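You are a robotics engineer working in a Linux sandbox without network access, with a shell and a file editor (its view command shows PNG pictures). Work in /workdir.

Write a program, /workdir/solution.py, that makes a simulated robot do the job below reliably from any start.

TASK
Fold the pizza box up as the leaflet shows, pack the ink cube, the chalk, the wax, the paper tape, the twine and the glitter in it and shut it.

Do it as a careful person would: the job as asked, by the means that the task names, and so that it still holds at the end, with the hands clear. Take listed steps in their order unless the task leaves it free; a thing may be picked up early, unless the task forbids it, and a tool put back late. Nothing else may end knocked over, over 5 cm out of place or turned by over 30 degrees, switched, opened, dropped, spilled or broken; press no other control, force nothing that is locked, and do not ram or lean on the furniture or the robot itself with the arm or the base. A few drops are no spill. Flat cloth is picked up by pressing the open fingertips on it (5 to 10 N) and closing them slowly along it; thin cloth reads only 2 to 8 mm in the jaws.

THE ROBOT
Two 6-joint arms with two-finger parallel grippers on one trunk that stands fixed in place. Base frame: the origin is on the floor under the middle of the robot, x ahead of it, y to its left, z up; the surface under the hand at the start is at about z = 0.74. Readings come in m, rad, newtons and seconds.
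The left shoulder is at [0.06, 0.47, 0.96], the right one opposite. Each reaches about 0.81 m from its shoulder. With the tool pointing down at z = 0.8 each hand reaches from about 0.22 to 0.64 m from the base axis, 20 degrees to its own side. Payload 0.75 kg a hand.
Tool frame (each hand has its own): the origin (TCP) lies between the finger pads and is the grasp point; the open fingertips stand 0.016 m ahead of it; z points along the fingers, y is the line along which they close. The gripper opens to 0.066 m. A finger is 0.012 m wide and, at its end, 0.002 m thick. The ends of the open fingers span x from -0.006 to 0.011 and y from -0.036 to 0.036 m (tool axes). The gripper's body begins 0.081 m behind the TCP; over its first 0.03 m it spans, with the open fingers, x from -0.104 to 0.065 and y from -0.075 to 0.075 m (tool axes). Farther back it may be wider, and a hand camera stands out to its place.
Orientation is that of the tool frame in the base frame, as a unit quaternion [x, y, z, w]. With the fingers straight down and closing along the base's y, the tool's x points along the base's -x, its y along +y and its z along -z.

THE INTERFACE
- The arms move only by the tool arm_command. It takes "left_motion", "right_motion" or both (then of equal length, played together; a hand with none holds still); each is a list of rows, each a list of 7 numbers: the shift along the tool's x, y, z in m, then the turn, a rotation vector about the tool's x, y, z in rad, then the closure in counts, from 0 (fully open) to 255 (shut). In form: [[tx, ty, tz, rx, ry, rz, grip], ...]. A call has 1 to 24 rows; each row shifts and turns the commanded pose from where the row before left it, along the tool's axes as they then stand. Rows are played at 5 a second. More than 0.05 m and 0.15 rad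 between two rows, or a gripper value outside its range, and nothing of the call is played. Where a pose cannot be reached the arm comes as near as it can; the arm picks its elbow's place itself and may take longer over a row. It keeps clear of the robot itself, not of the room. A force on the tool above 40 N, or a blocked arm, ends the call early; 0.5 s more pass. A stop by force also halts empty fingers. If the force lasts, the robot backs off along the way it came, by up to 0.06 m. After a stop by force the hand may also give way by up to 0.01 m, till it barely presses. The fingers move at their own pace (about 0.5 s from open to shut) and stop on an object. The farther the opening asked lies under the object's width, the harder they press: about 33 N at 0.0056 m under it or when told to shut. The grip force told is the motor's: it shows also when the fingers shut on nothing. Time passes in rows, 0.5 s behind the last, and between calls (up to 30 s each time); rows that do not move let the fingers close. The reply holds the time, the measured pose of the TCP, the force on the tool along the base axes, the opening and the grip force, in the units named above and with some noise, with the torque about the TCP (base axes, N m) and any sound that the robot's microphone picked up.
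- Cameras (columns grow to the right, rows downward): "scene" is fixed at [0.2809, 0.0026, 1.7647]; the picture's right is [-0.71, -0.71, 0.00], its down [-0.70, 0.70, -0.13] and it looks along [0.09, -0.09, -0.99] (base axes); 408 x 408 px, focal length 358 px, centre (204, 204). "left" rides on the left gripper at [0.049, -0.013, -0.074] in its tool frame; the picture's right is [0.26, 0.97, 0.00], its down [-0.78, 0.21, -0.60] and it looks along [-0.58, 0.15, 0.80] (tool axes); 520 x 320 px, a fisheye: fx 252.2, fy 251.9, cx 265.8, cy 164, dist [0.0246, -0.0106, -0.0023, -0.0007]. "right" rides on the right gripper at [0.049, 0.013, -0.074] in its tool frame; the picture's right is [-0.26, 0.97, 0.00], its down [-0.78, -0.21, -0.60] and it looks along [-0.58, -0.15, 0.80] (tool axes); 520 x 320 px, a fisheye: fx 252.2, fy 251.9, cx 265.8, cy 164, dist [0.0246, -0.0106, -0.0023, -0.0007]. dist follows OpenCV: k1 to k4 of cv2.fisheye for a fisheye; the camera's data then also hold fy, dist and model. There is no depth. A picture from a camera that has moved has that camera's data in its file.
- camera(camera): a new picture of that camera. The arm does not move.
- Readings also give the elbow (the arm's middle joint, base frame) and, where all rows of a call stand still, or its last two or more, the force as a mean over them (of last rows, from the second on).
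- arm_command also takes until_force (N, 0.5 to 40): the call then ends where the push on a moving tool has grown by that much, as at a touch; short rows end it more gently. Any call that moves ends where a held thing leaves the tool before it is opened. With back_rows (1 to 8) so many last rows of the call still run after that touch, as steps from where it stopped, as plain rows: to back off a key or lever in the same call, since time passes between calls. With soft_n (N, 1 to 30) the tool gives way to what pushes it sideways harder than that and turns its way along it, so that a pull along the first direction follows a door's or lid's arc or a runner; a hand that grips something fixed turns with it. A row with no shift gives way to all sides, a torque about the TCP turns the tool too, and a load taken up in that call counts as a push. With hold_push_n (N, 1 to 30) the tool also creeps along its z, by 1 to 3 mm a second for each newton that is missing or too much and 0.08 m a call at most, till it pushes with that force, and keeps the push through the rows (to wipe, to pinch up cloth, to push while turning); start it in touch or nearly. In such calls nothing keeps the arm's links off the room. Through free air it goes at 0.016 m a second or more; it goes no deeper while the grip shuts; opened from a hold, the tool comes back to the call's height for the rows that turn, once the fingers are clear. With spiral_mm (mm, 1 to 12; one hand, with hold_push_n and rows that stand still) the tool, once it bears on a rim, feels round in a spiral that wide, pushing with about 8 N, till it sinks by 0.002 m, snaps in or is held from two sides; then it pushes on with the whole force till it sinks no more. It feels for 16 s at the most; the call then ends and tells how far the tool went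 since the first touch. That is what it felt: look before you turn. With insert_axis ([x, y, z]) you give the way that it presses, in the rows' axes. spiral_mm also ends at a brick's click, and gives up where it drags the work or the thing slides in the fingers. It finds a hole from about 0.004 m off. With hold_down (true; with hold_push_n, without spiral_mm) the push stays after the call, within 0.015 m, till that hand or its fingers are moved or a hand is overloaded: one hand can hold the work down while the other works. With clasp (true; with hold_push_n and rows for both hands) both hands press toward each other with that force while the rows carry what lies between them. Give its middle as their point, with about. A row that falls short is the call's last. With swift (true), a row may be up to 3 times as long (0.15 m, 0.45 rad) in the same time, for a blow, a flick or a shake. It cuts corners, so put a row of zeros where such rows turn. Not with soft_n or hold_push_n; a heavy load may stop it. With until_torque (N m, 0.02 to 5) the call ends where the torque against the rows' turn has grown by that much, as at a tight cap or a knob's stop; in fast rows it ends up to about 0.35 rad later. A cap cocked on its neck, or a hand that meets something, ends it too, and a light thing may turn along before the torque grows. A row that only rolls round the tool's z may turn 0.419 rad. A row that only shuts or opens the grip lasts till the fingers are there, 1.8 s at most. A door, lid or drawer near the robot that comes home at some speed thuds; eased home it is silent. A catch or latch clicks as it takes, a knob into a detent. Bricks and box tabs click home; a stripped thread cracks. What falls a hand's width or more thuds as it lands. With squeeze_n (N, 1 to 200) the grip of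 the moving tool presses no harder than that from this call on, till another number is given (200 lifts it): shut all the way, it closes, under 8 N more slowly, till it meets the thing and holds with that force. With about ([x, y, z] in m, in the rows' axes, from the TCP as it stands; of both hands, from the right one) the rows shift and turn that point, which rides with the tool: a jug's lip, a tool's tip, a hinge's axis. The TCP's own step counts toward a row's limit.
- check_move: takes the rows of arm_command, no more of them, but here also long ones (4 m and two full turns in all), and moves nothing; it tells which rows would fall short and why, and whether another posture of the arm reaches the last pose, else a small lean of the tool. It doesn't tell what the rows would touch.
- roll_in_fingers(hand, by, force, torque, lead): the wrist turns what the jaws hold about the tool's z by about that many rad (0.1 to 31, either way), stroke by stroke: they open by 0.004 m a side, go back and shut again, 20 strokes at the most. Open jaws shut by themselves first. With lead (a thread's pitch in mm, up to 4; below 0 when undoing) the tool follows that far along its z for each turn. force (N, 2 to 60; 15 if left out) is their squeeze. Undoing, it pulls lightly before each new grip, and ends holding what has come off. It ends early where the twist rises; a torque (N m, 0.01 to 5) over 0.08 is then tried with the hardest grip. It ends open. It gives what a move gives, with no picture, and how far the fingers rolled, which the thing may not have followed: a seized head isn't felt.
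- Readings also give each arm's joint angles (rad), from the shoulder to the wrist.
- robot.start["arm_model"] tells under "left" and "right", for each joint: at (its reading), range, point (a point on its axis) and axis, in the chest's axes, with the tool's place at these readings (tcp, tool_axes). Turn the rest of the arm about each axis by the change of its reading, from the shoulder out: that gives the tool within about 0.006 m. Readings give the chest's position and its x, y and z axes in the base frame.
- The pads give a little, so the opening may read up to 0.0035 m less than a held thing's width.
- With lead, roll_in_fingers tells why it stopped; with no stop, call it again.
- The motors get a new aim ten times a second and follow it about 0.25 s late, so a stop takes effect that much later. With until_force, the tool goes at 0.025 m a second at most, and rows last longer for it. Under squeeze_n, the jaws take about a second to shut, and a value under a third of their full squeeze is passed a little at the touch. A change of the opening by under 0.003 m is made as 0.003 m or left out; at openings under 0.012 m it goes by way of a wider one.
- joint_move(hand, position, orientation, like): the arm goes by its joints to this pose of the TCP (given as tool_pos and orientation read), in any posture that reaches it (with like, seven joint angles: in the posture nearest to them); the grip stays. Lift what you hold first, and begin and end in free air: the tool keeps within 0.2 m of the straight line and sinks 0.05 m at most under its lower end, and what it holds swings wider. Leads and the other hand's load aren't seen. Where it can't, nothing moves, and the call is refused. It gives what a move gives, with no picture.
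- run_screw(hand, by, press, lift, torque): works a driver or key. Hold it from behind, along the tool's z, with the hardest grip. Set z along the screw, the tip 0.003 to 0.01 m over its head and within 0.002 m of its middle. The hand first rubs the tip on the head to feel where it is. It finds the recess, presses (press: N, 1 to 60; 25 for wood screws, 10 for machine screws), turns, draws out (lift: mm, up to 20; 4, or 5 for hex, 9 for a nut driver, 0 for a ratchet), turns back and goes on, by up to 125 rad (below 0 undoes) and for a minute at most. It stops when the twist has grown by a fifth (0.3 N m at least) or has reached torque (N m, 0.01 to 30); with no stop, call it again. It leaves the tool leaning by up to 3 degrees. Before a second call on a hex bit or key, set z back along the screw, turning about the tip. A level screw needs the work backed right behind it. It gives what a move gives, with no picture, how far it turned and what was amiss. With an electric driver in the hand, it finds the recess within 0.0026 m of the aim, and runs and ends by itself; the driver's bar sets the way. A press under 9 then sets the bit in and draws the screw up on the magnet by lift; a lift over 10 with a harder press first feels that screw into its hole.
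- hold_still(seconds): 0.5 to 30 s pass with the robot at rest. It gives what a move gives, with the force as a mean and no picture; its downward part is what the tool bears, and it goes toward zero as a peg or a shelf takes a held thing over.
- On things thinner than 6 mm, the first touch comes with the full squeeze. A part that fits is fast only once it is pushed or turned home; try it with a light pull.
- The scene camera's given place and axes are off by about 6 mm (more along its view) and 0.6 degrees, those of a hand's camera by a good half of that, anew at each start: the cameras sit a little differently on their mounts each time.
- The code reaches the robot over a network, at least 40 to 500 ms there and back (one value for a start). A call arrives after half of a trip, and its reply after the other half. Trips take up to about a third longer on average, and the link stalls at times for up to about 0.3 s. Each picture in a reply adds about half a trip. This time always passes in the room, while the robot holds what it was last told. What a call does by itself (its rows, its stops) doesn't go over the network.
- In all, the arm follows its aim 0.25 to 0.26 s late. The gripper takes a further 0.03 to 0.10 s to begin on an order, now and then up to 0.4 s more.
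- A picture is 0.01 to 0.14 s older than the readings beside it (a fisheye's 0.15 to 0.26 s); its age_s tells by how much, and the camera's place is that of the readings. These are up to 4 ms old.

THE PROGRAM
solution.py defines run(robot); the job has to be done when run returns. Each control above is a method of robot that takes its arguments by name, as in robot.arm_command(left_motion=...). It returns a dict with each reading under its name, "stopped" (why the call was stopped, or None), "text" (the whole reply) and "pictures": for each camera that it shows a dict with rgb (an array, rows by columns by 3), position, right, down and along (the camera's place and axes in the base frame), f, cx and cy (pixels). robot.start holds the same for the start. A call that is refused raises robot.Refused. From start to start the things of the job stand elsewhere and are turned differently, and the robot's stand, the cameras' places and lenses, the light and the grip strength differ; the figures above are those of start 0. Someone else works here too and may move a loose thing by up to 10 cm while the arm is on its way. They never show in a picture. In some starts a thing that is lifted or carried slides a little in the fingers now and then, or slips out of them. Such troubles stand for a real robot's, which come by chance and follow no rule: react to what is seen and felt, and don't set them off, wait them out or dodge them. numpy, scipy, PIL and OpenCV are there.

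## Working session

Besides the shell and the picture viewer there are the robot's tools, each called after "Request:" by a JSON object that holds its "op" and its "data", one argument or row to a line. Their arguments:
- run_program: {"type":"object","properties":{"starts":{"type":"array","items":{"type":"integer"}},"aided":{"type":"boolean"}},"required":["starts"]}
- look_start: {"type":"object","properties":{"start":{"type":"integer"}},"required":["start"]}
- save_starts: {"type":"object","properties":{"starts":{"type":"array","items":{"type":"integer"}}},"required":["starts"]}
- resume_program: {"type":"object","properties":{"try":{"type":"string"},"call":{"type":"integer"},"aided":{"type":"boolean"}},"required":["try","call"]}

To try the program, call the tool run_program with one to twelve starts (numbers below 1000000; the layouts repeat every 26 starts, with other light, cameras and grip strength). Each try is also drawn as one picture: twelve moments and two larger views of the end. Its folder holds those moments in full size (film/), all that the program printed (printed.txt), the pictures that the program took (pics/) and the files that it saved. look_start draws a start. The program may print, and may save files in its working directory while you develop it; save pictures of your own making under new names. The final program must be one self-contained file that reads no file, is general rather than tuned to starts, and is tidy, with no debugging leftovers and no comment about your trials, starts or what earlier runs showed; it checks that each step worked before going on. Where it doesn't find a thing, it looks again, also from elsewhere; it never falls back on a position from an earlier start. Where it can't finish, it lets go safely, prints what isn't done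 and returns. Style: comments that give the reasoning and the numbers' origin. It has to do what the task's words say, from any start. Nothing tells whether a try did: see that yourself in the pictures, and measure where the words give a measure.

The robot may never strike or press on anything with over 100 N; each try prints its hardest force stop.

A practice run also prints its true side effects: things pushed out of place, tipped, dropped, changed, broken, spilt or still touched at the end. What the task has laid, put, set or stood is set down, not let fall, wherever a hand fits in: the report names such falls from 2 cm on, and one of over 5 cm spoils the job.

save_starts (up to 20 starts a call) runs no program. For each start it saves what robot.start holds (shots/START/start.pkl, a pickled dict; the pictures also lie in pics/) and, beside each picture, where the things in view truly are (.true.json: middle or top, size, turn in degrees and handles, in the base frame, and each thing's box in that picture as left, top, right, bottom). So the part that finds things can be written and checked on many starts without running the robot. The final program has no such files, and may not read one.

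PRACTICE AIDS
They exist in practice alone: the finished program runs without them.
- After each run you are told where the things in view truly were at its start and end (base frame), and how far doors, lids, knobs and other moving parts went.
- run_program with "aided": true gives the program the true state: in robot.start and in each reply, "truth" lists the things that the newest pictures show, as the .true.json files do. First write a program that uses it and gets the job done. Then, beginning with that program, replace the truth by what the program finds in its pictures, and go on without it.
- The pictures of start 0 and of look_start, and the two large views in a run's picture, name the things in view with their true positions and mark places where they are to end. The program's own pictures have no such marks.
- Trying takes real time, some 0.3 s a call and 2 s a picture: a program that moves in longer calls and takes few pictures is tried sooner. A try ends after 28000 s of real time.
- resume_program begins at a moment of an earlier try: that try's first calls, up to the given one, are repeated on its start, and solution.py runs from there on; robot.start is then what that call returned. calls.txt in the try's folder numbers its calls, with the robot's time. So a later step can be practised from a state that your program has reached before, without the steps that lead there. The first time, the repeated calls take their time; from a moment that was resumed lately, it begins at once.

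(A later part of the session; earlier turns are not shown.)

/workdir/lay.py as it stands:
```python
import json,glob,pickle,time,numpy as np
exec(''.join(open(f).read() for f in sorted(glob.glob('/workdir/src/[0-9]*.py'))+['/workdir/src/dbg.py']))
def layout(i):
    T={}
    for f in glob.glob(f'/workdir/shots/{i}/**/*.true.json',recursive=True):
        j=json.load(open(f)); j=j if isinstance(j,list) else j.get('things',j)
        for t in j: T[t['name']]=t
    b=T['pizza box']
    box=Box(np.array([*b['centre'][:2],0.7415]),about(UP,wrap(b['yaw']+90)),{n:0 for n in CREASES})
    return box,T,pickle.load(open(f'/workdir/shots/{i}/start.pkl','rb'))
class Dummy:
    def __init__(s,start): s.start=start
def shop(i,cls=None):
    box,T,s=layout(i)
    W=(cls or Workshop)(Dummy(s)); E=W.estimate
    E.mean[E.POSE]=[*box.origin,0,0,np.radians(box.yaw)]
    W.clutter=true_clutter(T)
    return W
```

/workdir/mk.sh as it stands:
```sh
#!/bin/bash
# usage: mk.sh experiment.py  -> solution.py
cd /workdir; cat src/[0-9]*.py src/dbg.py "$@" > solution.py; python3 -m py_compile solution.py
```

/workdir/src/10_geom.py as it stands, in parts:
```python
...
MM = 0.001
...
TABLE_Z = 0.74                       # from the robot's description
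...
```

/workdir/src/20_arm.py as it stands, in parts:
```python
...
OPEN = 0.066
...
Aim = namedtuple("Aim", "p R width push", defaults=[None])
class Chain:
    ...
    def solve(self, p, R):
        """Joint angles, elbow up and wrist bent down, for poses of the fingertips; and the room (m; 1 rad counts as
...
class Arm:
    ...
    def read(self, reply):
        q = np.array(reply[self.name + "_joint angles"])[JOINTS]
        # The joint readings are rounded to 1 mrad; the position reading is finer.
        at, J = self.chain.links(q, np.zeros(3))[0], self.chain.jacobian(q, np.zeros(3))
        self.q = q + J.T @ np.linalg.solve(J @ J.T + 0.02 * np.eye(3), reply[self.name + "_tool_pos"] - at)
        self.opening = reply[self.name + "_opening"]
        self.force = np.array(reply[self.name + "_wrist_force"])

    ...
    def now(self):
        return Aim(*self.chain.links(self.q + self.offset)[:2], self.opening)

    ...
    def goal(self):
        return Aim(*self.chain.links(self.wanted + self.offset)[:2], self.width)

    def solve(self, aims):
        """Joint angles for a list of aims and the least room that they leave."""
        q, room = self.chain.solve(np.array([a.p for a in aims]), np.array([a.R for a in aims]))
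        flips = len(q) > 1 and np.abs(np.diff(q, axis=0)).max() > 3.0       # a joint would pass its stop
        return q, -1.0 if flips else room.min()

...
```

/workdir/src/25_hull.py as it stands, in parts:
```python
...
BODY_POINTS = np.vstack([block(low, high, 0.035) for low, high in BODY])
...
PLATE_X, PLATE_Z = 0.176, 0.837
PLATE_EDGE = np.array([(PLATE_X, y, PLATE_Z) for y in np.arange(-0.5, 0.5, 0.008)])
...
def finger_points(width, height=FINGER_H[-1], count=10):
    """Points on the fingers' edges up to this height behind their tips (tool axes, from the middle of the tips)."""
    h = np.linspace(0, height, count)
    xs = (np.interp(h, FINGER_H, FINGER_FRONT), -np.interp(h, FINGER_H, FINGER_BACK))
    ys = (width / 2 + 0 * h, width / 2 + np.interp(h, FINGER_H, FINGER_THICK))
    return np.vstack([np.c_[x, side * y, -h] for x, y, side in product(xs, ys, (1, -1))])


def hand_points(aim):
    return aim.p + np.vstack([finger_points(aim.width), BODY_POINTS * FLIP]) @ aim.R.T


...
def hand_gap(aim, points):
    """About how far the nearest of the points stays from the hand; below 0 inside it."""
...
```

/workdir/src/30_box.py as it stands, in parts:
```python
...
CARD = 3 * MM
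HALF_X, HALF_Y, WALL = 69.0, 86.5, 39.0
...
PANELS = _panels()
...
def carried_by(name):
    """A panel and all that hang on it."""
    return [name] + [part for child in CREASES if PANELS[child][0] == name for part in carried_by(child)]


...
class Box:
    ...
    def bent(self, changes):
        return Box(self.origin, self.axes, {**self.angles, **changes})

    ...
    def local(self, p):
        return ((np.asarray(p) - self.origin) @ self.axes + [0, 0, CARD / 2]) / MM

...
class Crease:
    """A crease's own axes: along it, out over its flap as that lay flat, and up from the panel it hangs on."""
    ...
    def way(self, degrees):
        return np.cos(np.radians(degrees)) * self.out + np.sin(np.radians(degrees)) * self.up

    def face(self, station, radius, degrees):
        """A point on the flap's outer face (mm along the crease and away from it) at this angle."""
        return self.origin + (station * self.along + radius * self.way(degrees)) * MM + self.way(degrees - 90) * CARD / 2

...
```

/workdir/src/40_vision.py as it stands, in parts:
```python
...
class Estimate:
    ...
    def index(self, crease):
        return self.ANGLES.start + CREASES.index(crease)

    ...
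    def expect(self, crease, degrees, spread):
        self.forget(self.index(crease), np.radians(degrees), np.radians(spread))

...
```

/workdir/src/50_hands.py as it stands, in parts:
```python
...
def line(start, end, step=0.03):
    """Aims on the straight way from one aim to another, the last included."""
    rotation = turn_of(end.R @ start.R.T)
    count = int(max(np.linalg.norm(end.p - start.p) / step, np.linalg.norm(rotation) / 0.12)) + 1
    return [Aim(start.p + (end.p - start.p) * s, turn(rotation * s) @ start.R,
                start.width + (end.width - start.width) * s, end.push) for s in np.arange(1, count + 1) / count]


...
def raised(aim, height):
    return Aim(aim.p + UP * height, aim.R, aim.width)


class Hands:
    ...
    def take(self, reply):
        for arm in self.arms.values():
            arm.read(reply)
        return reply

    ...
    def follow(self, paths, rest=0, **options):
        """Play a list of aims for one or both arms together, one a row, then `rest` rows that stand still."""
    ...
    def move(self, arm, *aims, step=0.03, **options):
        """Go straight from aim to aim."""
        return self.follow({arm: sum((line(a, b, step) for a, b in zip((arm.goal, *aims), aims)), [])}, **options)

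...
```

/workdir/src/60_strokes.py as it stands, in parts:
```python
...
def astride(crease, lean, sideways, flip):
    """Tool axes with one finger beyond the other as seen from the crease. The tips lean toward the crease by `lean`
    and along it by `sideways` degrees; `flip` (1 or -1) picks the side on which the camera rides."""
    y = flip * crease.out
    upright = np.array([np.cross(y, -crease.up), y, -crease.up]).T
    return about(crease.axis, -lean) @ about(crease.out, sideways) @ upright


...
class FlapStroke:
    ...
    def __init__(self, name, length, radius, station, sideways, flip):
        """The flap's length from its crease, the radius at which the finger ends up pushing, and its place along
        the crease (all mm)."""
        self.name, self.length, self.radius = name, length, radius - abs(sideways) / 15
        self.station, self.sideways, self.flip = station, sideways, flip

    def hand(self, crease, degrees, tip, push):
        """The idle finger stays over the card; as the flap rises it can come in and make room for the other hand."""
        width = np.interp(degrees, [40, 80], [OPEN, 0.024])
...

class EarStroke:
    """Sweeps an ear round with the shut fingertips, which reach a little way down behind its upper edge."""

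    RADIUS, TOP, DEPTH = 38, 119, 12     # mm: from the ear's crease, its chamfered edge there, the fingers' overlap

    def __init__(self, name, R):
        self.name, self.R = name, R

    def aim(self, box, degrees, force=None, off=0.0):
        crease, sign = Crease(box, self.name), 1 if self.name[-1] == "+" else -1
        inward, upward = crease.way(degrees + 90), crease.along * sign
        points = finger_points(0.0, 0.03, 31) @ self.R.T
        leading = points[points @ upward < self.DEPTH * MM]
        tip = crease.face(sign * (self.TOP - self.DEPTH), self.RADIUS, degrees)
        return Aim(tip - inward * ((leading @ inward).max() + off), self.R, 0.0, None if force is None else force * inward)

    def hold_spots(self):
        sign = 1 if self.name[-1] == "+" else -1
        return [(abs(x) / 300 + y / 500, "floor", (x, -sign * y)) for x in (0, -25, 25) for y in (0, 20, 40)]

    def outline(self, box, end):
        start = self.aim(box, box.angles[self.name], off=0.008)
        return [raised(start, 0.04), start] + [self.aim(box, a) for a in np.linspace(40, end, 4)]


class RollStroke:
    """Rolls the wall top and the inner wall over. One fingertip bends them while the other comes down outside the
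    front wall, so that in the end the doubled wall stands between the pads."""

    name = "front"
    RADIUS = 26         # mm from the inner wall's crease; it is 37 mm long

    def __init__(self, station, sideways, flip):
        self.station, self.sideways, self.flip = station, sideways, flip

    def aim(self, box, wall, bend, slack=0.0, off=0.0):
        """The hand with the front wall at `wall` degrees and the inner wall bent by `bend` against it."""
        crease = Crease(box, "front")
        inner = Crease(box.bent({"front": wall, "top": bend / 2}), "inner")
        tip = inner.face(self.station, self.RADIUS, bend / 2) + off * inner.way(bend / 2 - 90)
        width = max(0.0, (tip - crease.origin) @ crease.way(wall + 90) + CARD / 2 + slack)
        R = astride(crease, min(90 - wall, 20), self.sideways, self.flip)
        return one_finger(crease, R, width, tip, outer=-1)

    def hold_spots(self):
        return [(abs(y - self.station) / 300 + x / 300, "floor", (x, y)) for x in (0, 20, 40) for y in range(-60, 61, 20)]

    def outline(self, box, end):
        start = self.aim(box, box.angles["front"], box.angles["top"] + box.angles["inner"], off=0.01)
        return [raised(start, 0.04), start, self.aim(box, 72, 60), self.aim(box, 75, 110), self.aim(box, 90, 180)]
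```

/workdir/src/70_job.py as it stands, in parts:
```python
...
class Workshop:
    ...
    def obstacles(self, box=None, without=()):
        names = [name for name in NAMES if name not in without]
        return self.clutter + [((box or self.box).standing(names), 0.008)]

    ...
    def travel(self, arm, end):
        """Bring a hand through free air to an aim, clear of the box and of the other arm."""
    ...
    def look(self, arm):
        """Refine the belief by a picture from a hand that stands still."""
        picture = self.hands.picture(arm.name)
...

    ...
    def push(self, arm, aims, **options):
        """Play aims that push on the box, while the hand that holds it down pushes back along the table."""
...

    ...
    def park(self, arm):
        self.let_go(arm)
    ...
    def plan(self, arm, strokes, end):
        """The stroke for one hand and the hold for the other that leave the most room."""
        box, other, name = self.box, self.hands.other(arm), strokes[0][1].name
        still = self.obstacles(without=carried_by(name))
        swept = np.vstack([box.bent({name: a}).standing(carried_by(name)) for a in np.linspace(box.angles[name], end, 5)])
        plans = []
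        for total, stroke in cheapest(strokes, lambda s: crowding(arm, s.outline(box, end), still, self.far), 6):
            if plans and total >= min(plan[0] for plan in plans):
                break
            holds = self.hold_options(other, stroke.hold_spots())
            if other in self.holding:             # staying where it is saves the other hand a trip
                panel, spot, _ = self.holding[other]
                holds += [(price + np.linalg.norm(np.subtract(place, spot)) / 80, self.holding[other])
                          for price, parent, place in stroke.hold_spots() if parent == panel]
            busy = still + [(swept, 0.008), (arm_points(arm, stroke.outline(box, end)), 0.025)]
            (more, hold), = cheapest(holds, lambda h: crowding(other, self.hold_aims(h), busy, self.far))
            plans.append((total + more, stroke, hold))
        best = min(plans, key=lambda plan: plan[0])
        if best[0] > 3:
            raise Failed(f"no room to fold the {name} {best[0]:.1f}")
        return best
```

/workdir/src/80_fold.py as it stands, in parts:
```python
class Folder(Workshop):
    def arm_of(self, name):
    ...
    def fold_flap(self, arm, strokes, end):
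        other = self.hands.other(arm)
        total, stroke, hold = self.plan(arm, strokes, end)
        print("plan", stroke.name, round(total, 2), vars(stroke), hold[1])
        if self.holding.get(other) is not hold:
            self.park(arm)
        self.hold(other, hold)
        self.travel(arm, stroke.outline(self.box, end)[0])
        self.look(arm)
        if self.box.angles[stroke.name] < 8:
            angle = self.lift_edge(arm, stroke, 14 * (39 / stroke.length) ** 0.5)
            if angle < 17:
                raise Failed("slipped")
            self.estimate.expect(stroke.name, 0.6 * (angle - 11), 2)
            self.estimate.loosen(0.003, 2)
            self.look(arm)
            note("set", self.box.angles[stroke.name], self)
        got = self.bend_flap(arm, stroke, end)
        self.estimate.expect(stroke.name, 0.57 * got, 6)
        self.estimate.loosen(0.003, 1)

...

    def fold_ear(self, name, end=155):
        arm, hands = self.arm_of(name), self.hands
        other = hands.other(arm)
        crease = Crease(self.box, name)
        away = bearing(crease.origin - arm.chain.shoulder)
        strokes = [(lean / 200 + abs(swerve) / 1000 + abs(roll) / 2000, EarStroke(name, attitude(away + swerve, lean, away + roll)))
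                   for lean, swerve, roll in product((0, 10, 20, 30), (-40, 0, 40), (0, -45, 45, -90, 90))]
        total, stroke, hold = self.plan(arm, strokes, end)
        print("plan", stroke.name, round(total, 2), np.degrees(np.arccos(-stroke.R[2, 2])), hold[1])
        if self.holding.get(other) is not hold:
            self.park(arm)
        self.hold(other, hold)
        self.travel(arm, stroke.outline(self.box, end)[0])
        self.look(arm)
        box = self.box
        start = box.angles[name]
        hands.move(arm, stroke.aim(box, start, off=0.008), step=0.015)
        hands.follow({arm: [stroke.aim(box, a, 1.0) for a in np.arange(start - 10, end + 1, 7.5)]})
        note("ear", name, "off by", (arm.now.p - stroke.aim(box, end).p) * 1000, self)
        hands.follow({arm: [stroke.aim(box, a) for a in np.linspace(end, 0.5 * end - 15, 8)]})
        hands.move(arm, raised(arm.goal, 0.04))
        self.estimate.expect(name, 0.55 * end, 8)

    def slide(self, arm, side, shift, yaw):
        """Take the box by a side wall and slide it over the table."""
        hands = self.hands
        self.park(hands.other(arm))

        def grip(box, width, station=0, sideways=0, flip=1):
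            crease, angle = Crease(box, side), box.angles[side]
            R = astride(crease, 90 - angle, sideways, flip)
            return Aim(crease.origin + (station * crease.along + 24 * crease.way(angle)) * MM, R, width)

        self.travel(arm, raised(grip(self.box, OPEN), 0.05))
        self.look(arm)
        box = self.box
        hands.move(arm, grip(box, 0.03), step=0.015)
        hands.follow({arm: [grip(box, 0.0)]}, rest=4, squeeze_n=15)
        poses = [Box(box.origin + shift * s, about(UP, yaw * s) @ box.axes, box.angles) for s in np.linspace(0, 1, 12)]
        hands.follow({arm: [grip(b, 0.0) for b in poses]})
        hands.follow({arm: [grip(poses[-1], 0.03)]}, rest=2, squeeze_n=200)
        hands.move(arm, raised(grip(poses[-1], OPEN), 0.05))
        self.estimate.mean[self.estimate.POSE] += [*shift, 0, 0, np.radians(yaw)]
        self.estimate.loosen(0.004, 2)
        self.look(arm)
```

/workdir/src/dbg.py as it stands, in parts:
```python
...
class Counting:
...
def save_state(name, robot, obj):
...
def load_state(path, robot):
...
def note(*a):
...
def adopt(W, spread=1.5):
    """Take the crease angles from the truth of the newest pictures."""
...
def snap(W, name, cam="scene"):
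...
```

View /workdir/v/a.png

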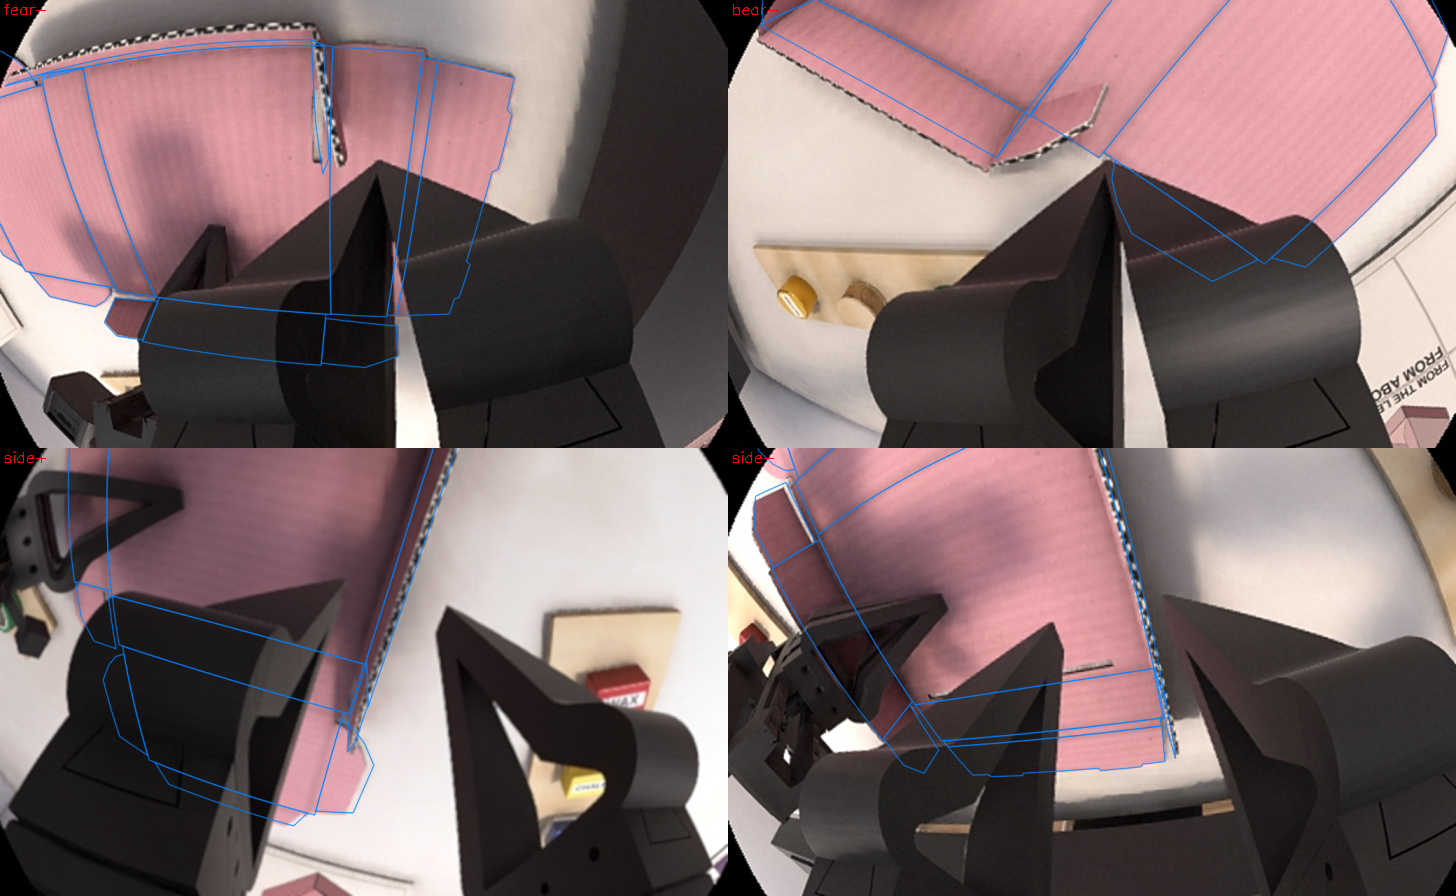

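```bash
cd /workdir; python3 - <<'E'
import re
s=open('src/60_strokes.py').read()
a=s.index('class EarStroke:'); b=s.index('class RollStroke:')
new='''class EarStroke:
    """Sweeps an ear round with the inner finger. A high push would tip the side over till the ear's corner digs into
    the floor, so the fingertip leads, low down; later the outer finger backs the side against the push."""

    RADIUS, LOW, HIGH = 30, 11, 34       # mm: from the ear's crease; the fingertip's and the ear's height
    UPRIGHT = 86                         # degrees at which the side is kept

    def __init__(self, name, sideways, flip):
        self.name, self.sideways, self.flip = name, sideways, flip
        self.side, self.sign = PANELS[name][0], 1 if name[-1] == "+" else -1

    def aim(self, box, degrees, force=None, off=0.0):
        box = box.bent({self.side: self.UPRIGHT})
        wall, crease = Crease(box, self.side), Crease(box, self.name)
        inward, upward, outward = crease.way(degrees + 90), wall.way(self.UPRIGHT), wall.way(self.UPRIGHT - 90)
        # The finger's back slopes by 22 degrees, so at first it has to lean by more than that.
        R = astride(wall, np.interp(degrees, [30, 80], [28, 90 - self.UPRIGHT]), self.sideways, self.flip)
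        finger = finger_points(0.0, 0.036, 19)
        finger = finger[finger[:, 1] * self.flip <= 0] @ R.T
        finger = finger[finger @ upward < (self.HIGH - self.LOW) * MM]
        along = finger @ crease.way(degrees)
        tip = crease.face(self.sign * (HALF_Y + self.LOW), self.RADIUS, degrees)
        tip -= inward * ((finger @ inward).max() + off) + crease.way(degrees) * (along.min() + along.max()) / 2
        width = (wall.origin - tip) @ outward + CARD / 2 + np.interp(degrees, [100, 135], [0.009, 0.0])
        width = np.clip(width * np.interp(degrees, [40, 75], [0, 1]), 0, OPEN)
        return Aim(tip + R[:, 1] * self.flip * width / 2, R, width, None if force is None else force * inward)

    def hold_spots(self):
        return [(abs(x) / 300 + y / 500, "floor", (x, -self.sign * y)) for x in (0, -25, 25) for y in (0, 20, 40)]

    def outline(self, box, end):
        start = self.aim(box, box.angles[self.name], off=0.008)
        return [raised(start, 0.045), start] + [self.aim(box, a) for a in np.linspace(40, end, 4)]


'''
open('src/60_strokes.py','w').write(s[:a]+new+s[b:])
s=open('src/80_fold.py').read()
a=s.index('    def fold_ear('); b=s.index('    def slide(')
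new='''    def get_ready(self, arm, strokes, end):
        other = self.hands.other(arm)
        total, stroke, hold = self.plan(arm, strokes, end)
        print("plan", stroke.name, round(total, 2), vars(stroke), hold[1])
        if self.holding.get(other) is not hold:
            self.park(arm)
        self.hold(other, hold)
        self.travel(arm, stroke.outline(self.box, end)[0])
        self.look(arm)
        return stroke

    def fold_ear(self, name, end=162):
        arm, hands = self.arm_of(name), self.hands
        strokes = [(abs(sideways) / 100, EarStroke(name, sideways, flip))
                   for sideways, flip in product((0, -10, 10, -20, 20, -30, 30), (1, -1))]
        stroke = self.get_ready(arm, strokes, end)
        box = self.box
        start = box.angles[name]
        hands.move(arm, stroke.aim(box, start, off=0.008), step=0.015)
        angles = np.r_[np.arange(start - 10, 110, 7.5), np.linspace(112, end, 6)]
        for part in np.array_split(angles, 6):
            hands.follow({arm: [stroke.aim(box, a, 1.0) for a in part]})
            note("ear", name, part[-1], "off by", (arm.now.p - arm.goal.p) * 1000, arm.opening * 1000, arm.width * 1000, self)
        hands.take(hands.robot.hold_still(seconds=1))
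        hands.follow({arm: [stroke.aim(box, a) for a in np.linspace(end, 75, 9)]})
        hands.move(arm, raised(arm.goal, 0.05))
        self.estimate.expect(name, 0.55 * end, 8)

'''
s=s[:a]+new+s[b:]
a=s.index('        other = self.hands.other(arm)\n        total, stroke, hold = self.plan(arm, strokes, end)'); b=s.index('        if self.box.angles[stroke.name] < 8')
s=s[:a]+'        stroke = self.get_ready(arm, strokes, end)\n'+s[b:]
open('src/80_fold.py','w').write(s)
E
cat > ex/f4.py <<'E'
def run(robot):
    robot = Counting(robot)
    W = load_state("/workdir/runs/033_start0/sides.pkl", robot); H = W.hands
    for m in "-+":
        for e in ("front ear", "back ear"):
            W.fold_ear(e + m)
            snap(W, e[0] + "ear" + m, W.arm_of(m).name); note("rest", W); adopt(W)
    W.slide(H.left, "side+", np.array([0.03, 0, 0]), 0)
    note("slid", W.box.origin * 1000, W.box.yaw, W)
    for arm in (H.left, H.right): W.park(arm)
    snap(W, "ears"); note("end", W)
    save_state("ears", robot, W)
E
./mk.sh ex/f4.py; python3 - <<'E'
exec(open('/workdir/lay.py').read())
W=shop(0,Folder); W.estimate.expect("side+",82,1)
for n in ("front ear+","back ear+"):
  for sw in (0,20):
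    s=EarStroke(n,sw,1)
    for a in (-7,30,60,90,120,162):
        m=s.aim(W.box,a); print(n,sw,a,W.box.local(m.p-m.R[:,1]*m.width/2),round(m.width*1000,1),W.box.local(m.p+m.R[:,1]*m.width/2))
E
```

```text
front ear+ 0 -7 [-95.5  94.9  11.9] 0.0 [-95.5  94.9  11.9]
front ear+ 0 30 [-99.2  77.6  13.2] 0.0 [-99.2  77.6  13.2]
front ear+ 0 60 [-93.5  69.3  13.7] 16.3 [-93.5  85.1   9.9]
front ear+ 0 90 [-79.7  62.8  14.2] 35.0 [-79.8  97.7  11.7]
front ear+ 0 120 [-64.1  59.9  14.4] 32.8 [-64.1  92.6  12.1]
front ear+ 0 162 [-41.8  73.9  13.4] 14.9 [-41.8  88.8  12.4]
front ear+ 20 -7 [-104.8   95.5   11.9] 0.0 [-104.8   95.5   11.9]
front ear+ 20 30 [-109.3   80.1   13. ] 0.0 [-109.3   80.1   13. ]
front ear+ 20 60 [-104.9   69.8   13.7] 16.0 [-104.9   85.4    9.9]
front ear+ 20 90 [-92.1  64.4  14.1] 33.4 [-92.1  97.7  11.7]
front ear+ 20 120 [-76.2  59.4  14.4] 33.3 [-76.2  92.6  12.1]
front ear+ 20 162 [-51.   72.9  13.5] 15.9 [-51.   88.8  12.4]
back ear+ 0 -7 [92.1 94.6 12. ] 0.0 [92.1 94.6 12. ]
back ear+ 0 30 [96.  77.8 13.1] 0.0 [96.  77.8 13.1]
back ear+ 0 60 [90.5 69.3 13.7] 16.3 [90.5 85.2  9.9]
back ear+ 0 90 [76.4 62.8 14.2] 35.0 [76.4 97.7 11.7]
back ear+ 0 120 [60.8 59.9 14.4] 32.8 [60.8 92.6 12.1]
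back ear+ 0 162 [38.4 73.9 13.4] 14.9 [38.4 88.8 12.4]
back ear+ 20 -7 [83.2 97.1 11.8] 0.0 [83.2 97.1 11.8]
back ear+ 20 30 [87.4 80.3 13. ] 0.0 [87.4 80.3 13. ]
back ear+ 20 60 [82.4 71.1 13.6] 15.3 [82.4 85.9 10. ]
back ear+ 20 90 [71.9 64.4 14.1] 33.4 [71.9 97.7 11.7]
back ear+ 20 120 [54.7 57.2 14.6] 35.5 [54.7 92.6 12.1]
back ear+ 20 162 [29.1 72.3 13.5] 16.5 [29.1 88.8 12.4]
```

Request:
{"op": "resume_program", "data": {
  "try": "033_start0",
  "call": 78,
  "aided": true
}}

```text
start 0: the program crashed; ended at 207 s after 0 calls; force stops 0; side effects: kit box is still touched; picture: runs/034_start0/film.png
truly, at the start (base frame, m): pizza box middle [0.36, -0.014, 0.741], turned -94.0 degrees; ink cube middle [0.562, 0.249, 0.757], turned 103.0 degrees; pizza box inside top [0.361, -0.014, 0.743], turned -94.0 degrees; chalk middle [0.491, 0.226, 0.757], turned 108.0 degrees; wax middle [0.42, 0.203, 0.757], turned 113.0 degrees; paper tape middle [0.436, -0.245, 0.757], turned 116.0 degrees; twine middle [0.372, -0.283, 0.757], turned 121.0 degrees; glitter middle [0.307, -0.321, 0.757], turned 126.0 degrees; pizza box right side middle [0.353, -0.12, 0.741], turned to 0.0 degrees (shut 90.0, open 0.0); pizza box right back ear middle [0.441, -0.125, 0.741], turned to 0.0 degrees (shut 90.0, open 0.0); second narrow board middle [0.372, -0.283, 0.744], turned 121.0 degrees; pizza box right front ear middle [0.263, -0.114, 0.741], turned to 0.0 degrees (shut 90.0, open 0.0); pizza box right lid wing middle [0.528, -0.121, 0.741], turned to 0.0 degrees (shut 90.0, open 0.0); pizza box back wall middle [0.448, -0.02, 0.741], turned to -0.0 degrees (shut 90.0, open 0.0); pizza box left side middle [0.366, 0.092, 0.741], turned to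 0.0 degrees (shut 90.0, open 0.0); pizza box left front ear middle [0.277, 0.097, 0.741], turned to 0.0 degrees (shut 90.0, open 0.0)
truly, at the end (base frame, m): pizza box middle [0.37, -0.015, 0.741], turned -94.0 degrees; ink cube middle [0.562, 0.249, 0.757], turned 103.0 degrees; pizza box inside top [0.371, -0.015, 0.743], turned -94.0 degrees; chalk middle [0.491, 0.226, 0.757], turned 108.0 degrees; wax middle [0.42, 0.203, 0.757], turned 113.0 degrees; paper tape middle [0.436, -0.245, 0.757], turned 116.0 degrees; twine middle [0.372, -0.283, 0.757], turned 121.0 degrees; glitter middle [0.307, -0.321, 0.757], turned 126.0 degrees; pizza box left side middle [0.377, 0.074, 0.761], turned to 81.6 degrees (shut 90.0, open 0.0); pizza box right side middle [0.363, -0.105, 0.761], turned to 79.7 degrees (shut 90.0, open 0.0); pizza box back wall middle [0.458, -0.022, 0.741], turned to 0.2 degrees (shut 90.0, open 0.0); pizza box front wall middle [0.281, -0.008, 0.742], turned to 0.0 degrees (shut 90.0, open 0.0); pizza box right front ear middle [0.273, -0.098, 0.761], turned to -0.9 degrees (shut 90.0, open 0.0); pizza box left back ear middle [0.464, 0.07, 0.76], turned to -7.1 degrees (shut 90.0, open 0.0); pizza box left front ear middle [0.287, 0.084, 0.76], turned to -7.1 degrees (shut 90.0, open 0.0); pizza box right back ear middle [0.45, -0.112, 0.76], turned to -1.0 degrees (shut 90.0, open 0.0)
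truly, parts that move: pizza box right side turns from 90 (shut) to 0 (open) degrees: 0 at the start, 0 to 139.4 on the way, 79.7 at the end; pizza box right back ear turns from 90 (shut) to 0 (open) degrees: 0 at the start, -10.7 to 0.2 on the way, -1 at the end; pizza box right front ear turns from 90 (shut) to 0 (open) degrees: 0 at the start, -10.7 to 0 on the way, -0.9 at the end; pizza box right lid wing turns from 90 (shut) to 0 (open) degrees: 0 at the start, 0 to 0 on the way, 0 at the end; pizza box back wall turns from 90 (shut) to 0 (open) degrees: -0 at the start, -0 to 0.2 on the way, 0.2 at the end; pizza box left side turns from 90 (shut) to 0 (open) degrees: 0 at the start, 0 to 143.6 on the way, 81.6 at the end; pizza box left front ear turns from 90 (shut) to 0 (open) degrees: 0 at the start, -21.1 to 0 on the way, -7.1 at the end; pizza box front wall turns from 90 (shut) to 0 (open) degrees: -0 at the start, -0 to -0 on the way, 0 at the end
Traceback (most recent call last):
  File "solution.py", line 1326, in run
    W.fold_ear(e + m)
    ~~~~~~~~~~^^^^^^^
  File "solution.py", line 1171, in fold_ear
    stroke = self.get_ready(arm, strokes, end)
  File "solution.py", line 1158, in get_ready
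    total, stroke, hold = self.plan(arm, strokes, end)
                          ~~~~~~~~~^^^^^^^^^^^^^^^^^^^
  File "solution.py", line 1074, in plan
    raise Failed(f"no room to fold the {name} {best[0]:.1f}")
devsol.Failed: no room to fold the front ear- 4.1
```

```bash
cd /workdir; cat >> lay.py <<'E'
def state(path):
    class R: pass
    return load_state('/workdir/runs/'+path, R())
def why(arm, aims, obstacles, far):
    postures, room = arm.solve(aims)
    own = np.array([hand_points(aim) for aim in aims]); x, z = own[..., 0], own[..., 2]
    return "room %.0f plate %.0f leaflet %.0f table %.0f"%(room*1000, 1000*np.maximum(x - PLATE_X, z - PLATE_Z).min(), 1000*(far + 0.25 * (z - TABLE_Z) - x).min(), 1000*(z[:, -len(BODY_POINTS):].min() - TABLE_Z)), [[round(1000*hand_gap(a,p)) for a in aims] for p,_ in [(PLATE_EDGE,0)]+obstacles]
E
python3 - <<'E'
exec(open('/workdir/lay.py').read())
W=state('033_start0/sides.pkl')
for n in ("front ear-","back ear-"):
  for sw in (0,-20,20):
   for fl in (1,-1):
    s=EarStroke(n,sw,fl)
    print(n,sw,fl,why(W.hands.right,s.outline(W.box,162),W.obstacles(without=[n]),W.far))
E
```

```text
front ear- 0 1 ('room -1000 plate 0 leaflet 290 table 58', [[33, 1, 8, 23, 24, 23], [40, 40, 40, 40, 40, 40], [40, 40, 40, 40, 40, 40], [23, 18, 19, 6, 1, -3]])
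front ear- 0 -1 ('room 4 plate 11 leaflet 243 table 58', [[19, 10, 13, 27, 40, 40], [40, 40, 40, 40, 40, 40], [40, 40, 40, 40, 40, 40], [26, 19, 16, 6, 1, -3]])
front ear- -20 1 ('room -1000 plate 21 leaflet 262 table 44', [[40, 20, 28, 40, 40, 40], [40, 40, 40, 40, 40, 40], [40, 40, 40, 40, 40, 40], [36, 17, 12, 6, 1, -3]])
front ear- -20 -1 ('room 37 plate 36 leaflet 203 table 44', [[37, 33, 32, 40, 40, 40], [40, 40, 40, 40, 40, 40], [40, 40, 40, 40, 40, 40], [39, 13, 9, 6, 1, -3]])
front ear- 20 1 ('room -1 plate -42 leaflet 317 table 44', [[13, -15, -10, -5, -12, -8], [40, 40, 40, 40, 40, 40], [40, 40, 40, 40, 40, 40], [24, 11, 14, 7, 1, -3]])
front ear- 20 -1 ('room -1000 plate -13 leaflet 287 table 44', [[2, -14, -14, 2, 22, 40], [40, 40, 40, 40, 40, 40], [40, 40, 40, 40, 40, 40], [24, 14, 17, 7, 1, -3]])
back ear- 0 1 ('room -10 plate 98 leaflet 157 table 58', [[40, 40, 40, 40, 40, 40], [40, 37, 40, 40, 40, 40], [40, 24, 32, 40, 40, 40], [26, 19, 16, 6, 1, -3]])
back ear- 0 -1 ('room 30 plate 152 leaflet 110 table 58', [[40, 40, 40, 40, 40, 40], [40, 37, 40, 40, 40, 40], [40, 24, 32, 40, 40, 40], [23, 18, 19, 6, 1, -3]])
back ear- -20 1 ('room -8 plate 134 leaflet 129 table 44', [[40, 40, 40, 40, 40, 40], [40, 26, 39, 40, 40, 40], [40, 20, 34, 40, 40, 40], [24, 14, 17, 7, 1, -3]])
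back ear- -20 -1 ('room 11 plate 176 leaflet 70 table 44', [[40, 40, 40, 40, 40, 40], [40, 25, 37, 40, 40, 40], [40, 20, 32, 40, 40, 40], [24, 11, 14, 7, 1, -3]])
back ear- 20 1 ('room -1000 plate 55 leaflet 180 table 44', [[40, 40, 40, 40, 40, 40], [40, 23, 35, 40, 40, 40], [40, 18, 31, 40, 40, 40], [39, 13, 9, 6, 1, -3]])
back ear- 20 -1 ('room -10 plate 113 leaflet 154 table 44', [[40, 40, 40, 40, 40, 40], [40, 24, 37, 40, 40, 40], [40, 19, 32, 40, 40, 40], [36, 17, 12, 6, 1, -3]])
```

```bash
cd /workdir; python3 - <<'E'
s=open('src/60_strokes.py').read()
s=s.replace('''        self.side, self.sign = PANELS[name][0], 1 if name[-1] == "+" else -1
''','''        self.side, self.sign = PANELS[name][0], 1 if name[-1] == "+" else -1
        self.touches = [name, self.side]
''')
s=s.replace('''        self.station, self.sideways, self.flip = station, sideways, flip

    def hand(''','''        self.station, self.sideways, self.flip = station, sideways, flip
        self.touches = carried_by(name)

    def hand(''')
s=s.replace('''    name = "front"
''','''    name, touches = "front", carried_by("front") + ["front ear+", "front ear-"]
''')
open('src/60_strokes.py','w').write(s)
s=open('src/70_job.py').read()
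s=s.replace('still = self.obstacles(without=carried_by(name))','still = self.obstacles(without=strokes[0][1].touches)')
s=s.replace('busy = still + [(swept, 0.008), (arm_points','busy = self.obstacles() + [(swept, 0.008), (arm_points')
open('src/70_job.py','w').write(s)
E
./mk.sh ex/f4.py
```

```text
(no output)
```

Request:
{"op": "resume_program", "data": {
  "try": "033_start0",
  "call": 78,
  "aided": true
}}

```text
start 0: the program crashed; ended at 227 s after 8 calls; force stops 1, the hardest at 40 N; side effects: kit box right front ear is still touched; picture: runs/035_start0/film.png
truly, at the start (base frame, m): pizza box middle [0.36, -0.014, 0.741], turned -94.0 degrees; ink cube middle [0.562, 0.249, 0.757], turned 103.0 degrees; pizza box inside top [0.361, -0.014, 0.743], turned -94.0 degrees; chalk middle [0.491, 0.226, 0.757], turned 108.0 degrees; wax middle [0.42, 0.203, 0.757], turned 113.0 degrees; paper tape middle [0.436, -0.245, 0.757], turned 116.0 degrees; twine middle [0.372, -0.283, 0.757], turned 121.0 degrees; glitter middle [0.307, -0.321, 0.757], turned 126.0 degrees; pizza box right side middle [0.353, -0.12, 0.741], turned to 0.0 degrees (shut 90.0, open 0.0); pizza box right back ear middle [0.441, -0.125, 0.741], turned to 0.0 degrees (shut 90.0, open 0.0); second narrow board middle [0.372, -0.283, 0.744], turned 121.0 degrees; pizza box right front ear middle [0.263, -0.114, 0.741], turned to 0.0 degrees (shut 90.0, open 0.0); pizza box right lid wing middle [0.528, -0.121, 0.741], turned to 0.0 degrees (shut 90.0, open 0.0); pizza box back wall middle [0.448, -0.02, 0.741], turned to -0.0 degrees (shut 90.0, open 0.0); pizza box left side middle [0.366, 0.092, 0.741], turned to 0.0 degrees (shut 90.0, open 0.0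); pizza box left front ear middle [0.277, 0.097, 0.741], turned to 0.0 degrees (shut 90.0, open 0.0)
truly, at the end (base frame, m): pizza box middle [0.374, -0.012, 0.745], turned -97.0 degrees; ink cube middle [0.562, 0.249, 0.757], turned 103.0 degrees; pizza box inside top [0.376, -0.012, 0.746], turned -97.0 degrees; chalk middle [0.491, 0.226, 0.757], turned 108.0 degrees; wax middle [0.42, 0.203, 0.757], turned 113.0 degrees; paper tape middle [0.436, -0.245, 0.757], turned 116.0 degrees; twine middle [0.372, -0.283, 0.757], turned 121.0 degrees; glitter middle [0.307, -0.321, 0.757], turned 126.0 degrees; pizza box right front ear middle [0.279, -0.07, 0.761], turned to 21.6 degrees (shut 90.0, open 0.0); pizza box left side middle [0.385, 0.077, 0.764], turned to 81.5 degrees (shut 90.0, open 0.0); pizza box back wall middle [0.462, -0.022, 0.741], turned to 2.6 degrees (shut 90.0, open 0.0); pizza box right side middle [0.366, -0.088, 0.762], turned to 119.1 degrees (shut 90.0, open 0.0); pizza box front wall middle [0.286, -0.001, 0.745], turned to -11.2 degrees (shut 90.0, open 0.0); pizza box wall top middle [0.264, 0.001, 0.742], turned to 5.5 degrees (shut 90.0, open 0.0); pizza box inner wall middle [0.241, 0.004, 0.741], turned to 3.2 degrees (shut 90.0, open 0.0); pizza box left front ear middle [0.297, 0.09, 0.767], turned to -7.1 degrees (shut 90.0, open 0.0)
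truly, parts that move: pizza box right side turns from 90 (shut) to 0 (open) degrees: 0 at the start, 0 to 119.3 on the way, 119.1 at the end; pizza box right back ear turns from 90 (shut) to 0 (open) degrees: 0 at the start, -1 to 0 on the way, -1 at the end; pizza box right front ear turns from 90 (shut) to 0 (open) degrees: 0 at the start, -0.9 to 21.7 on the way, 21.6 at the end; pizza box right lid wing turns from 90 (shut) to 0 (open) degrees: 0 at the start, 0 to 0 on the way, 0 at the end; pizza box back wall turns from 90 (shut) to 0 (open) degrees: -0 at the start, -0 to 2.6 on the way, 2.6 at the end; pizza box left side turns from 90 (shut) to 0 (open) degrees: 0 at the start, 0 to 81.6 on the way, 81.5 at the end; pizza box left front ear turns from 90 (shut) to 0 (open) degrees: 0 at the start, -7.1 to 0 on the way, -7.1 at the end; pizza box front wall turns from 90 (shut) to 0 (open) degrees: 0 at the start, -11.3 to 0 on the way, -11.2 at the end
plan front ear- 0.27 {'name': 'front ear-', 'sideways': -10, 'flip': -1, 'side': 'side-', 'sign': -1, 'touches': ['front ear-', 'side-']} (np.float64(0.0), np.float64(13.5))
[83] ear front ear- 11.3 off by [ 4.6 -0.6  1.5] 0.0 0.0 | T: {'front ear-': 7, 'side+': 82, 'side-': 88, 'front ear+': -7} [369. -15.  -4.   0.]
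[84] ear front ear- 41.3 off by [ 3.2 -3.6  1.7] 0.0 0.9 | T: {'front ear-': 21, 'side+': 82, 'side-': 97, 'front ear+': -7} [369. -15.  -4.   0.]
[85] ear front ear- 71.3 off by [-3.2 -4.5  3. ] 24.8 27.6 | T: {'front ear-': 22, 'side+': 82, 'back': 2, 'side-': 115, 'front': -9, 'top': 5, 'inner': 2, 'front ear+': -7} [371. -14.  -5.   2.]
   !! call 86 arm_command stopped: stopped in row 4 (right hand): the force on the tool passed its limit at 40 N (the readings are from after the stop); the commanded pose is now the measured one
Traceback (most recent call last):
  File "solution.py", line 1328, in run
    W.fold_ear(e + m)
    ~~~~~~~~~~^^^^^^^
  File "solution.py", line 1179, in fold_ear
    hands.follow({arm: [stroke.aim(box, a, 1.0) for a in part]})
    ~~~~~~~~~~~~^^^^^^^^^^^^^^^^^^^^^^^^^^^^^^^^^^^^^^^^^^^^^^^^
  File "solution.py", line 796, in follow
    raise Failed(f"the move was stopped: {reply['stopped'] or 'out of reach'}")
devsol.Failed: the move was stopped: stopped in row 4 (right hand): the force on the tool passed its limit at 40 N (the readings are from after the stop); the commanded pose is now the measured one
```

```bash
cd /workdir; python3 - <<'E'
s=open('src/60_strokes.py').read()
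s=s.replace('''    RADIUS, LOW, HIGH = 30, 11, 34       # mm: from the ear's crease; the fingertip's and the ear's height
''','''    HIGH = 34                            # mm of the ear's upper edge over the side's crease
''')
s=s.replace('''        finger = finger[finger @ upward < (self.HIGH - self.LOW) * MM]
''','''        # While the fresh crease is stiffest the finger also rises, so that its friction holds the ear's end up.
        low = np.interp(degrees, [5, 35], [4, 10]) - (finger @ upward).min() / MM
        radius = np.interp(degrees, [45, 110], [38, 30])
        finger = finger[finger @ upward < (self.HIGH - low) * MM]
''')
s=s.replace('tip = crease.face(self.sign * (HALF_Y + self.LOW), self.RADIUS, degrees)','tip = crease.face(self.sign * (HALF_Y + low), radius, degrees)')
s=s.replace('''        tip -= inward * ((finger @ inward).max() + off) + crease.way(degrees) * (along.min() + along.max()) / 2
''','''        tip -= inward * ((finger @ inward).max() + off)
        tip -= crease.way(degrees) * (along.min() + along.max()) / 2 * np.interp(degrees, [45, 110], [0, 1])
''')
open('src/60_strokes.py','w').write(s)
s=open('src/80_fold.py').read()
s=s.replace("np.array_split(angles, 6)","np.array_split(angles, 8)").replace("np.arange(start - 10, 110, 7.5)","np.arange(start - 10, 40, 5), np.arange(45, 110, 7.5)")
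s=s.replace('''"off by", (arm.now.p - arm.goal.p) * 1000,''','''"at", box.local(arm.now.p - arm.now.R[:, 1] * stroke.flip * arm.opening / 2), "off by", (arm.now.p - arm.goal.p) * 1000, arm.force,''')
open('src/80_fold.py','w').write(s)
E
./mk.sh ex/f4.py
```

```text
(no output)
```

Request:
{"op": "resume_program", "data": {
  "try": "033_start0",
  "call": 78,
  "aided": true
}}

```text
start 0: the program crashed; ended at 228 s after 9 calls; force stops 1, the hardest at 48 N; side effects: kit box right front ear is still touched; kit box left side is still touched; picture: runs/036_start0/film.png
truly, at the start (base frame, m): pizza box middle [0.36, -0.014, 0.741], turned -94.0 degrees; ink cube middle [0.562, 0.249, 0.757], turned 103.0 degrees; pizza box inside top [0.361, -0.014, 0.743], turned -94.0 degrees; chalk middle [0.491, 0.226, 0.757], turned 108.0 degrees; wax middle [0.42, 0.203, 0.757], turned 113.0 degrees; paper tape middle [0.436, -0.245, 0.757], turned 116.0 degrees; twine middle [0.372, -0.283, 0.757], turned 121.0 degrees; glitter middle [0.307, -0.321, 0.757], turned 126.0 degrees; pizza box right side middle [0.353, -0.12, 0.741], turned to 0.0 degrees (shut 90.0, open 0.0); pizza box right back ear middle [0.441, -0.125, 0.741], turned to 0.0 degrees (shut 90.0, open 0.0); second narrow board middle [0.372, -0.283, 0.744], turned 121.0 degrees; pizza box right front ear middle [0.263, -0.114, 0.741], turned to 0.0 degrees (shut 90.0, open 0.0); pizza box right lid wing middle [0.528, -0.121, 0.741], turned to 0.0 degrees (shut 90.0, open 0.0); pizza box back wall middle [0.448, -0.02, 0.741], turned to -0.0 degrees (shut 90.0, open 0.0); pizza box left side middle [0.366, 0.092, 0.741], turned to 0.0 degrees (shut 90.0, open 0.0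); pizza box left front ear middle [0.277, 0.097, 0.741], turned to 0.0 degrees (shut 90.0, open 0.0)
truly, at the end (base frame, m): pizza box middle [0.383, 0.001, 0.742], turned -100.0 degrees; ink cube middle [0.562, 0.249, 0.757], turned 103.0 degrees; pizza box inside top [0.385, 0.0, 0.743], turned -100.0 degrees; chalk middle [0.491, 0.226, 0.757], turned 108.0 degrees; wax middle [0.42, 0.203, 0.757], turned 113.0 degrees; paper tape middle [0.436, -0.245, 0.757], turned 116.0 degrees; twine middle [0.372, -0.283, 0.757], turned 121.0 degrees; glitter middle [0.307, -0.321, 0.757], turned 126.0 degrees; pizza box right front ear middle [0.28, -0.062, 0.76], turned to 9.9 degrees (shut 90.0, open 0.0); pizza box left side middle [0.399, 0.089, 0.761], turned to 81.5 degrees (shut 90.0, open 0.0); pizza box front wall middle [0.296, 0.017, 0.742], turned to -0.0 degrees (shut 90.0, open 0.0); pizza box right side middle [0.368, -0.083, 0.761], turned to 95.0 degrees (shut 90.0, open 0.0); pizza box back wall middle [0.47, -0.015, 0.742], turned to 0.0 degrees (shut 90.0, open 0.0); pizza box wall top middle [0.273, 0.021, 0.742], turned to 1.1 degrees (shut 90.0, open 0.0); pizza box left front ear middle [0.311, 0.108, 0.76], turned to -7.1 degrees (shut 90.0, open 0.0); pizza box inner wall middle [0.251, 0.025, 0.742], turned to 1.2 degrees (shut 90.0, open 0.0)
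truly, parts that move: pizza box right side turns from 90 (shut) to 0 (open) degrees: 0 at the start, 0 to 110.6 on the way, 95 at the end; pizza box right back ear turns from 90 (shut) to 0 (open) degrees: 0 at the start, -1 to 0 on the way, -1 at the end; pizza box right front ear turns from 90 (shut) to 0 (open) degrees: 0 at the start, -0.9 to 21.6 on the way, 9.9 at the end; pizza box right lid wing turns from 90 (shut) to 0 (open) degrees: 0 at the start, 0 to 0 on the way, 0 at the end; pizza box back wall turns from 90 (shut) to 0 (open) degrees: -0 at the start, -0 to 1.8 on the way, 0 at the end; pizza box left side turns from 90 (shut) to 0 (open) degrees: 0 at the start, 0 to 81.6 on the way, 81.5 at the end; pizza box left front ear turns from 90 (shut) to 0 (open) degrees: 0 at the start, -7.1 to 0 on the way, -7.1 at the end; pizza box front wall turns from 90 (shut) to 0 (open) degrees: 0 at the start, -7.1 to 0 on the way, -0 at the end
plan front ear- 0.28 {'name': 'front ear-', 'sideways': -10, 'flip': -1, 'side': 'side-', 'sign': -1, 'touches': ['front ear-', 'side-']} (np.float64(0.0), np.float64(13.5))
[83] ear front ear- 4.0 at [-101.1  -87.7    7.8] off by [2.7 1.1 1.6] [-6.8 -6.6  3.9] 0.0 0.0 | T: {'front ear-': 4, 'side+': 82, 'side-': 87, 'front ear+': -7} [369. -15.  -4.   0.]
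[84] ear front ear- 24.0 at [-102.4  -81.3   12.1] off by [ 2.  -0.3  1.6] [-1.1 -1.9 -7.7] 0.0 0.0 | T: {'front ear-': 15, 'side+': 82, 'side-': 92, 'front ear+': -7} [369. -15.  -4.   0.]
[85] ear front ear- 39.0 at [-102.8  -76.6   14.7] off by [ 1.3 -2.   1.5] [-10.2 -16.2  10.1] 0.0 0.0 | T: {'front ear-': 21, 'side+': 82, 'side-': 98, 'front ear+': -7} [369. -15.  -4.   0.]
[86] ear front ear- 60.0 at [-101.5  -72.1   15.1] off by [-0.3 -5.3  1.6] [-12.8 -22.2  14.2] 16.4 18.2 | T: {'front ear-': 22, 'side+': 82, 'front': -7, 'back': 2, 'top': 4, 'side-': 111, 'inner': 2, 'front ear+': -7} [370. -14.  -5.   2.]
   !! call 87 arm_command stopped: stopped in row 3 (left hand): the force on the tool passed its limit at 48 N (the readings are from after the stop); the commanded pose is now the measured one
Traceback (most recent call last):
  File "solution.py", line 1332, in run
    W.fold_ear(e + m)
    ~~~~~~~~~~^^^^^^^
  File "solution.py", line 1183, in fold_ear
    hands.follow({arm: [stroke.aim(box, a, 1.0) for a in part]})
    ~~~~~~~~~~~~^^^^^^^^^^^^^^^^^^^^^^^^^^^^^^^^^^^^^^^^^^^^^^^^
  File "solution.py", line 796, in follow
    raise Failed(f"the move was stopped: {reply['stopped'] or 'out of reach'}")
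devsol.Failed: the move was stopped: stopped in row 3 (left hand): the force on the tool passed its limit at 48 N (the readings are from after the stop); the commanded pose is now the measured one
```

```bash
cd /workdir; python3 - <<'E'
exec(open('/workdir/lay.py').read())
W=shop(0,Folder)
np.set_printoptions(precision=2)
for a in (W.hands.left,W.hands.right): print(np.degrees(a.chain.low),np.degrees(a.chain.high))
for i in range(26):
    b,T,s=layout(i); print(i,(b.origin[:2]*1000).round(),round(b.yaw),end=' | ')
E
```

```text
[-175. -104.    2. -175. -105. -175.] [175.  70. 178. 175. 126. 175.]
[-175. -104.    2. -175. -105. -175.] [175.  70. 178. 175. 126. 175.]
0 [360. -14.] -4 | 1 [375.  51.] 18 | 2 [355.  36.] -7 | 3 [345. -82.] -6 | 4 [375.  39.] -10 | 5 [363. -42.] 31 | 6 [ 305. -106.] 22 | 7 [312. -66.] 37 | 8 [327.  49.] -9 | 9 [313.  31.] -30 | 10 [350.  10.] 23 | 11 [342.  32.] -8 | 12 [360.  59.] -7 | 13 [370.  10.] 34 | 14 [348.  47.] 8 | 15 [ 378. -116.] -19 | 16 [ 397. -113.] -32 | 17 [351.  67.] 10 | 18 [369. -66.] -16 | 19 [345. -93.] 17 | 20 [306.  15.] -3 | 21 [372. -40.] -19 | 22 [342.  54.] -14 | 23 [ 365. -168.] 17 | 24 [344.  -1.] 10 | 25 [349. -35.] 15 | 
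```

```bash
cd /workdir; python3 - <<'E'
s=open('src/60_strokes.py').read()
a=s.index('class EarStroke:'); b=s.index('class RollStroke:')
new='''class EarStroke:
    """Pinches an ear and turns it about its crease. A mere push would tip the limp side over instead, till the ear's
    corner digs into the floor."""

    RADIUS, HEIGHT = 35, 23              # mm of the fingertips from the ear's crease and from the side's

    def __init__(self, name, upright, flip):
        """The side is kept at `upright` degrees meanwhile: the more it leans out, the farther the hand reaches."""
        self.name, self.upright, self.flip = name, upright, flip
        self.side, self.sign = PANELS[name][0], 1 if name[-1] == "+" else -1
        self.touches = [name, self.side]

    def aim(self, box, degrees, width=0.0):
        crease = Crease(box.bent({self.side: self.upright}), self.name)
        y, z = self.flip * crease.way(degrees + 90), -self.sign * crease.along
        tip = crease.origin + (self.RADIUS * crease.way(degrees) - (HALF_Y + self.HEIGHT) * z) * MM
        return Aim(tip, np.array([np.cross(y, z), y, z]).T, width)

    def hold_spots(self):
        return [(abs(x) / 300 + y / 500, "floor", (x, -self.sign * y)) for x in (0, -25, 25) for y in (0, 20, 40)]

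    def outline(self, box, end):
        start = self.aim(box, box.angles[self.name], OPEN)
        return [raised(start, 0.04), start._replace(width=0.04)] + [self.aim(box, a) for a in np.linspace(30, end, 5)]


'''
open('src/60_strokes.py','w').write(s[:a]+new+s[b:])
s=open('src/80_fold.py').read()
a=s.index('    def fold_ear('); b=s.index('    def slide(')
new='''    def fold_ear(self, name, end=152):
        arm, hands = self.arm_of(name), self.hands
        strokes = [((86 - upright) / 40, EarStroke(name, upright, flip)) for upright, flip in product((86, 78, 70), (1, -1))]
        stroke = self.get_ready(arm, strokes, end)
        box = self.box
        start = box.angles[name]
        hands.follow({arm: line(arm.goal, stroke.aim(box, start, 0.04), 0.015) + [stroke.aim(box, start)]}, rest=4, squeeze_n=10)
        for part in np.array_split(np.linspace(start, end, 24), 4):
            hands.follow({arm: [stroke.aim(box, a) for a in part]})
            note("ear", name, part[-1], "off by", (arm.now.p - arm.goal.p) * 1000, arm.force, arm.opening * 1000, self)
        hands.take(hands.robot.hold_still(seconds=2))
        hands.follow({arm: [stroke.aim(box, a) for a in np.linspace(end, 85, 10)] + [stroke.aim(box, 85, 0.03)]}, rest=2)
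        hands.move(arm, raised(arm.goal, 0.04), squeeze_n=200)
        self.estimate.expect(name, 0.55 * end, 8)

'''
s=s[:a]+new+s[b:]
open('src/80_fold.py','w').write(s)
E
./mk.sh ex/f4.py
```

```text
(no output)
```

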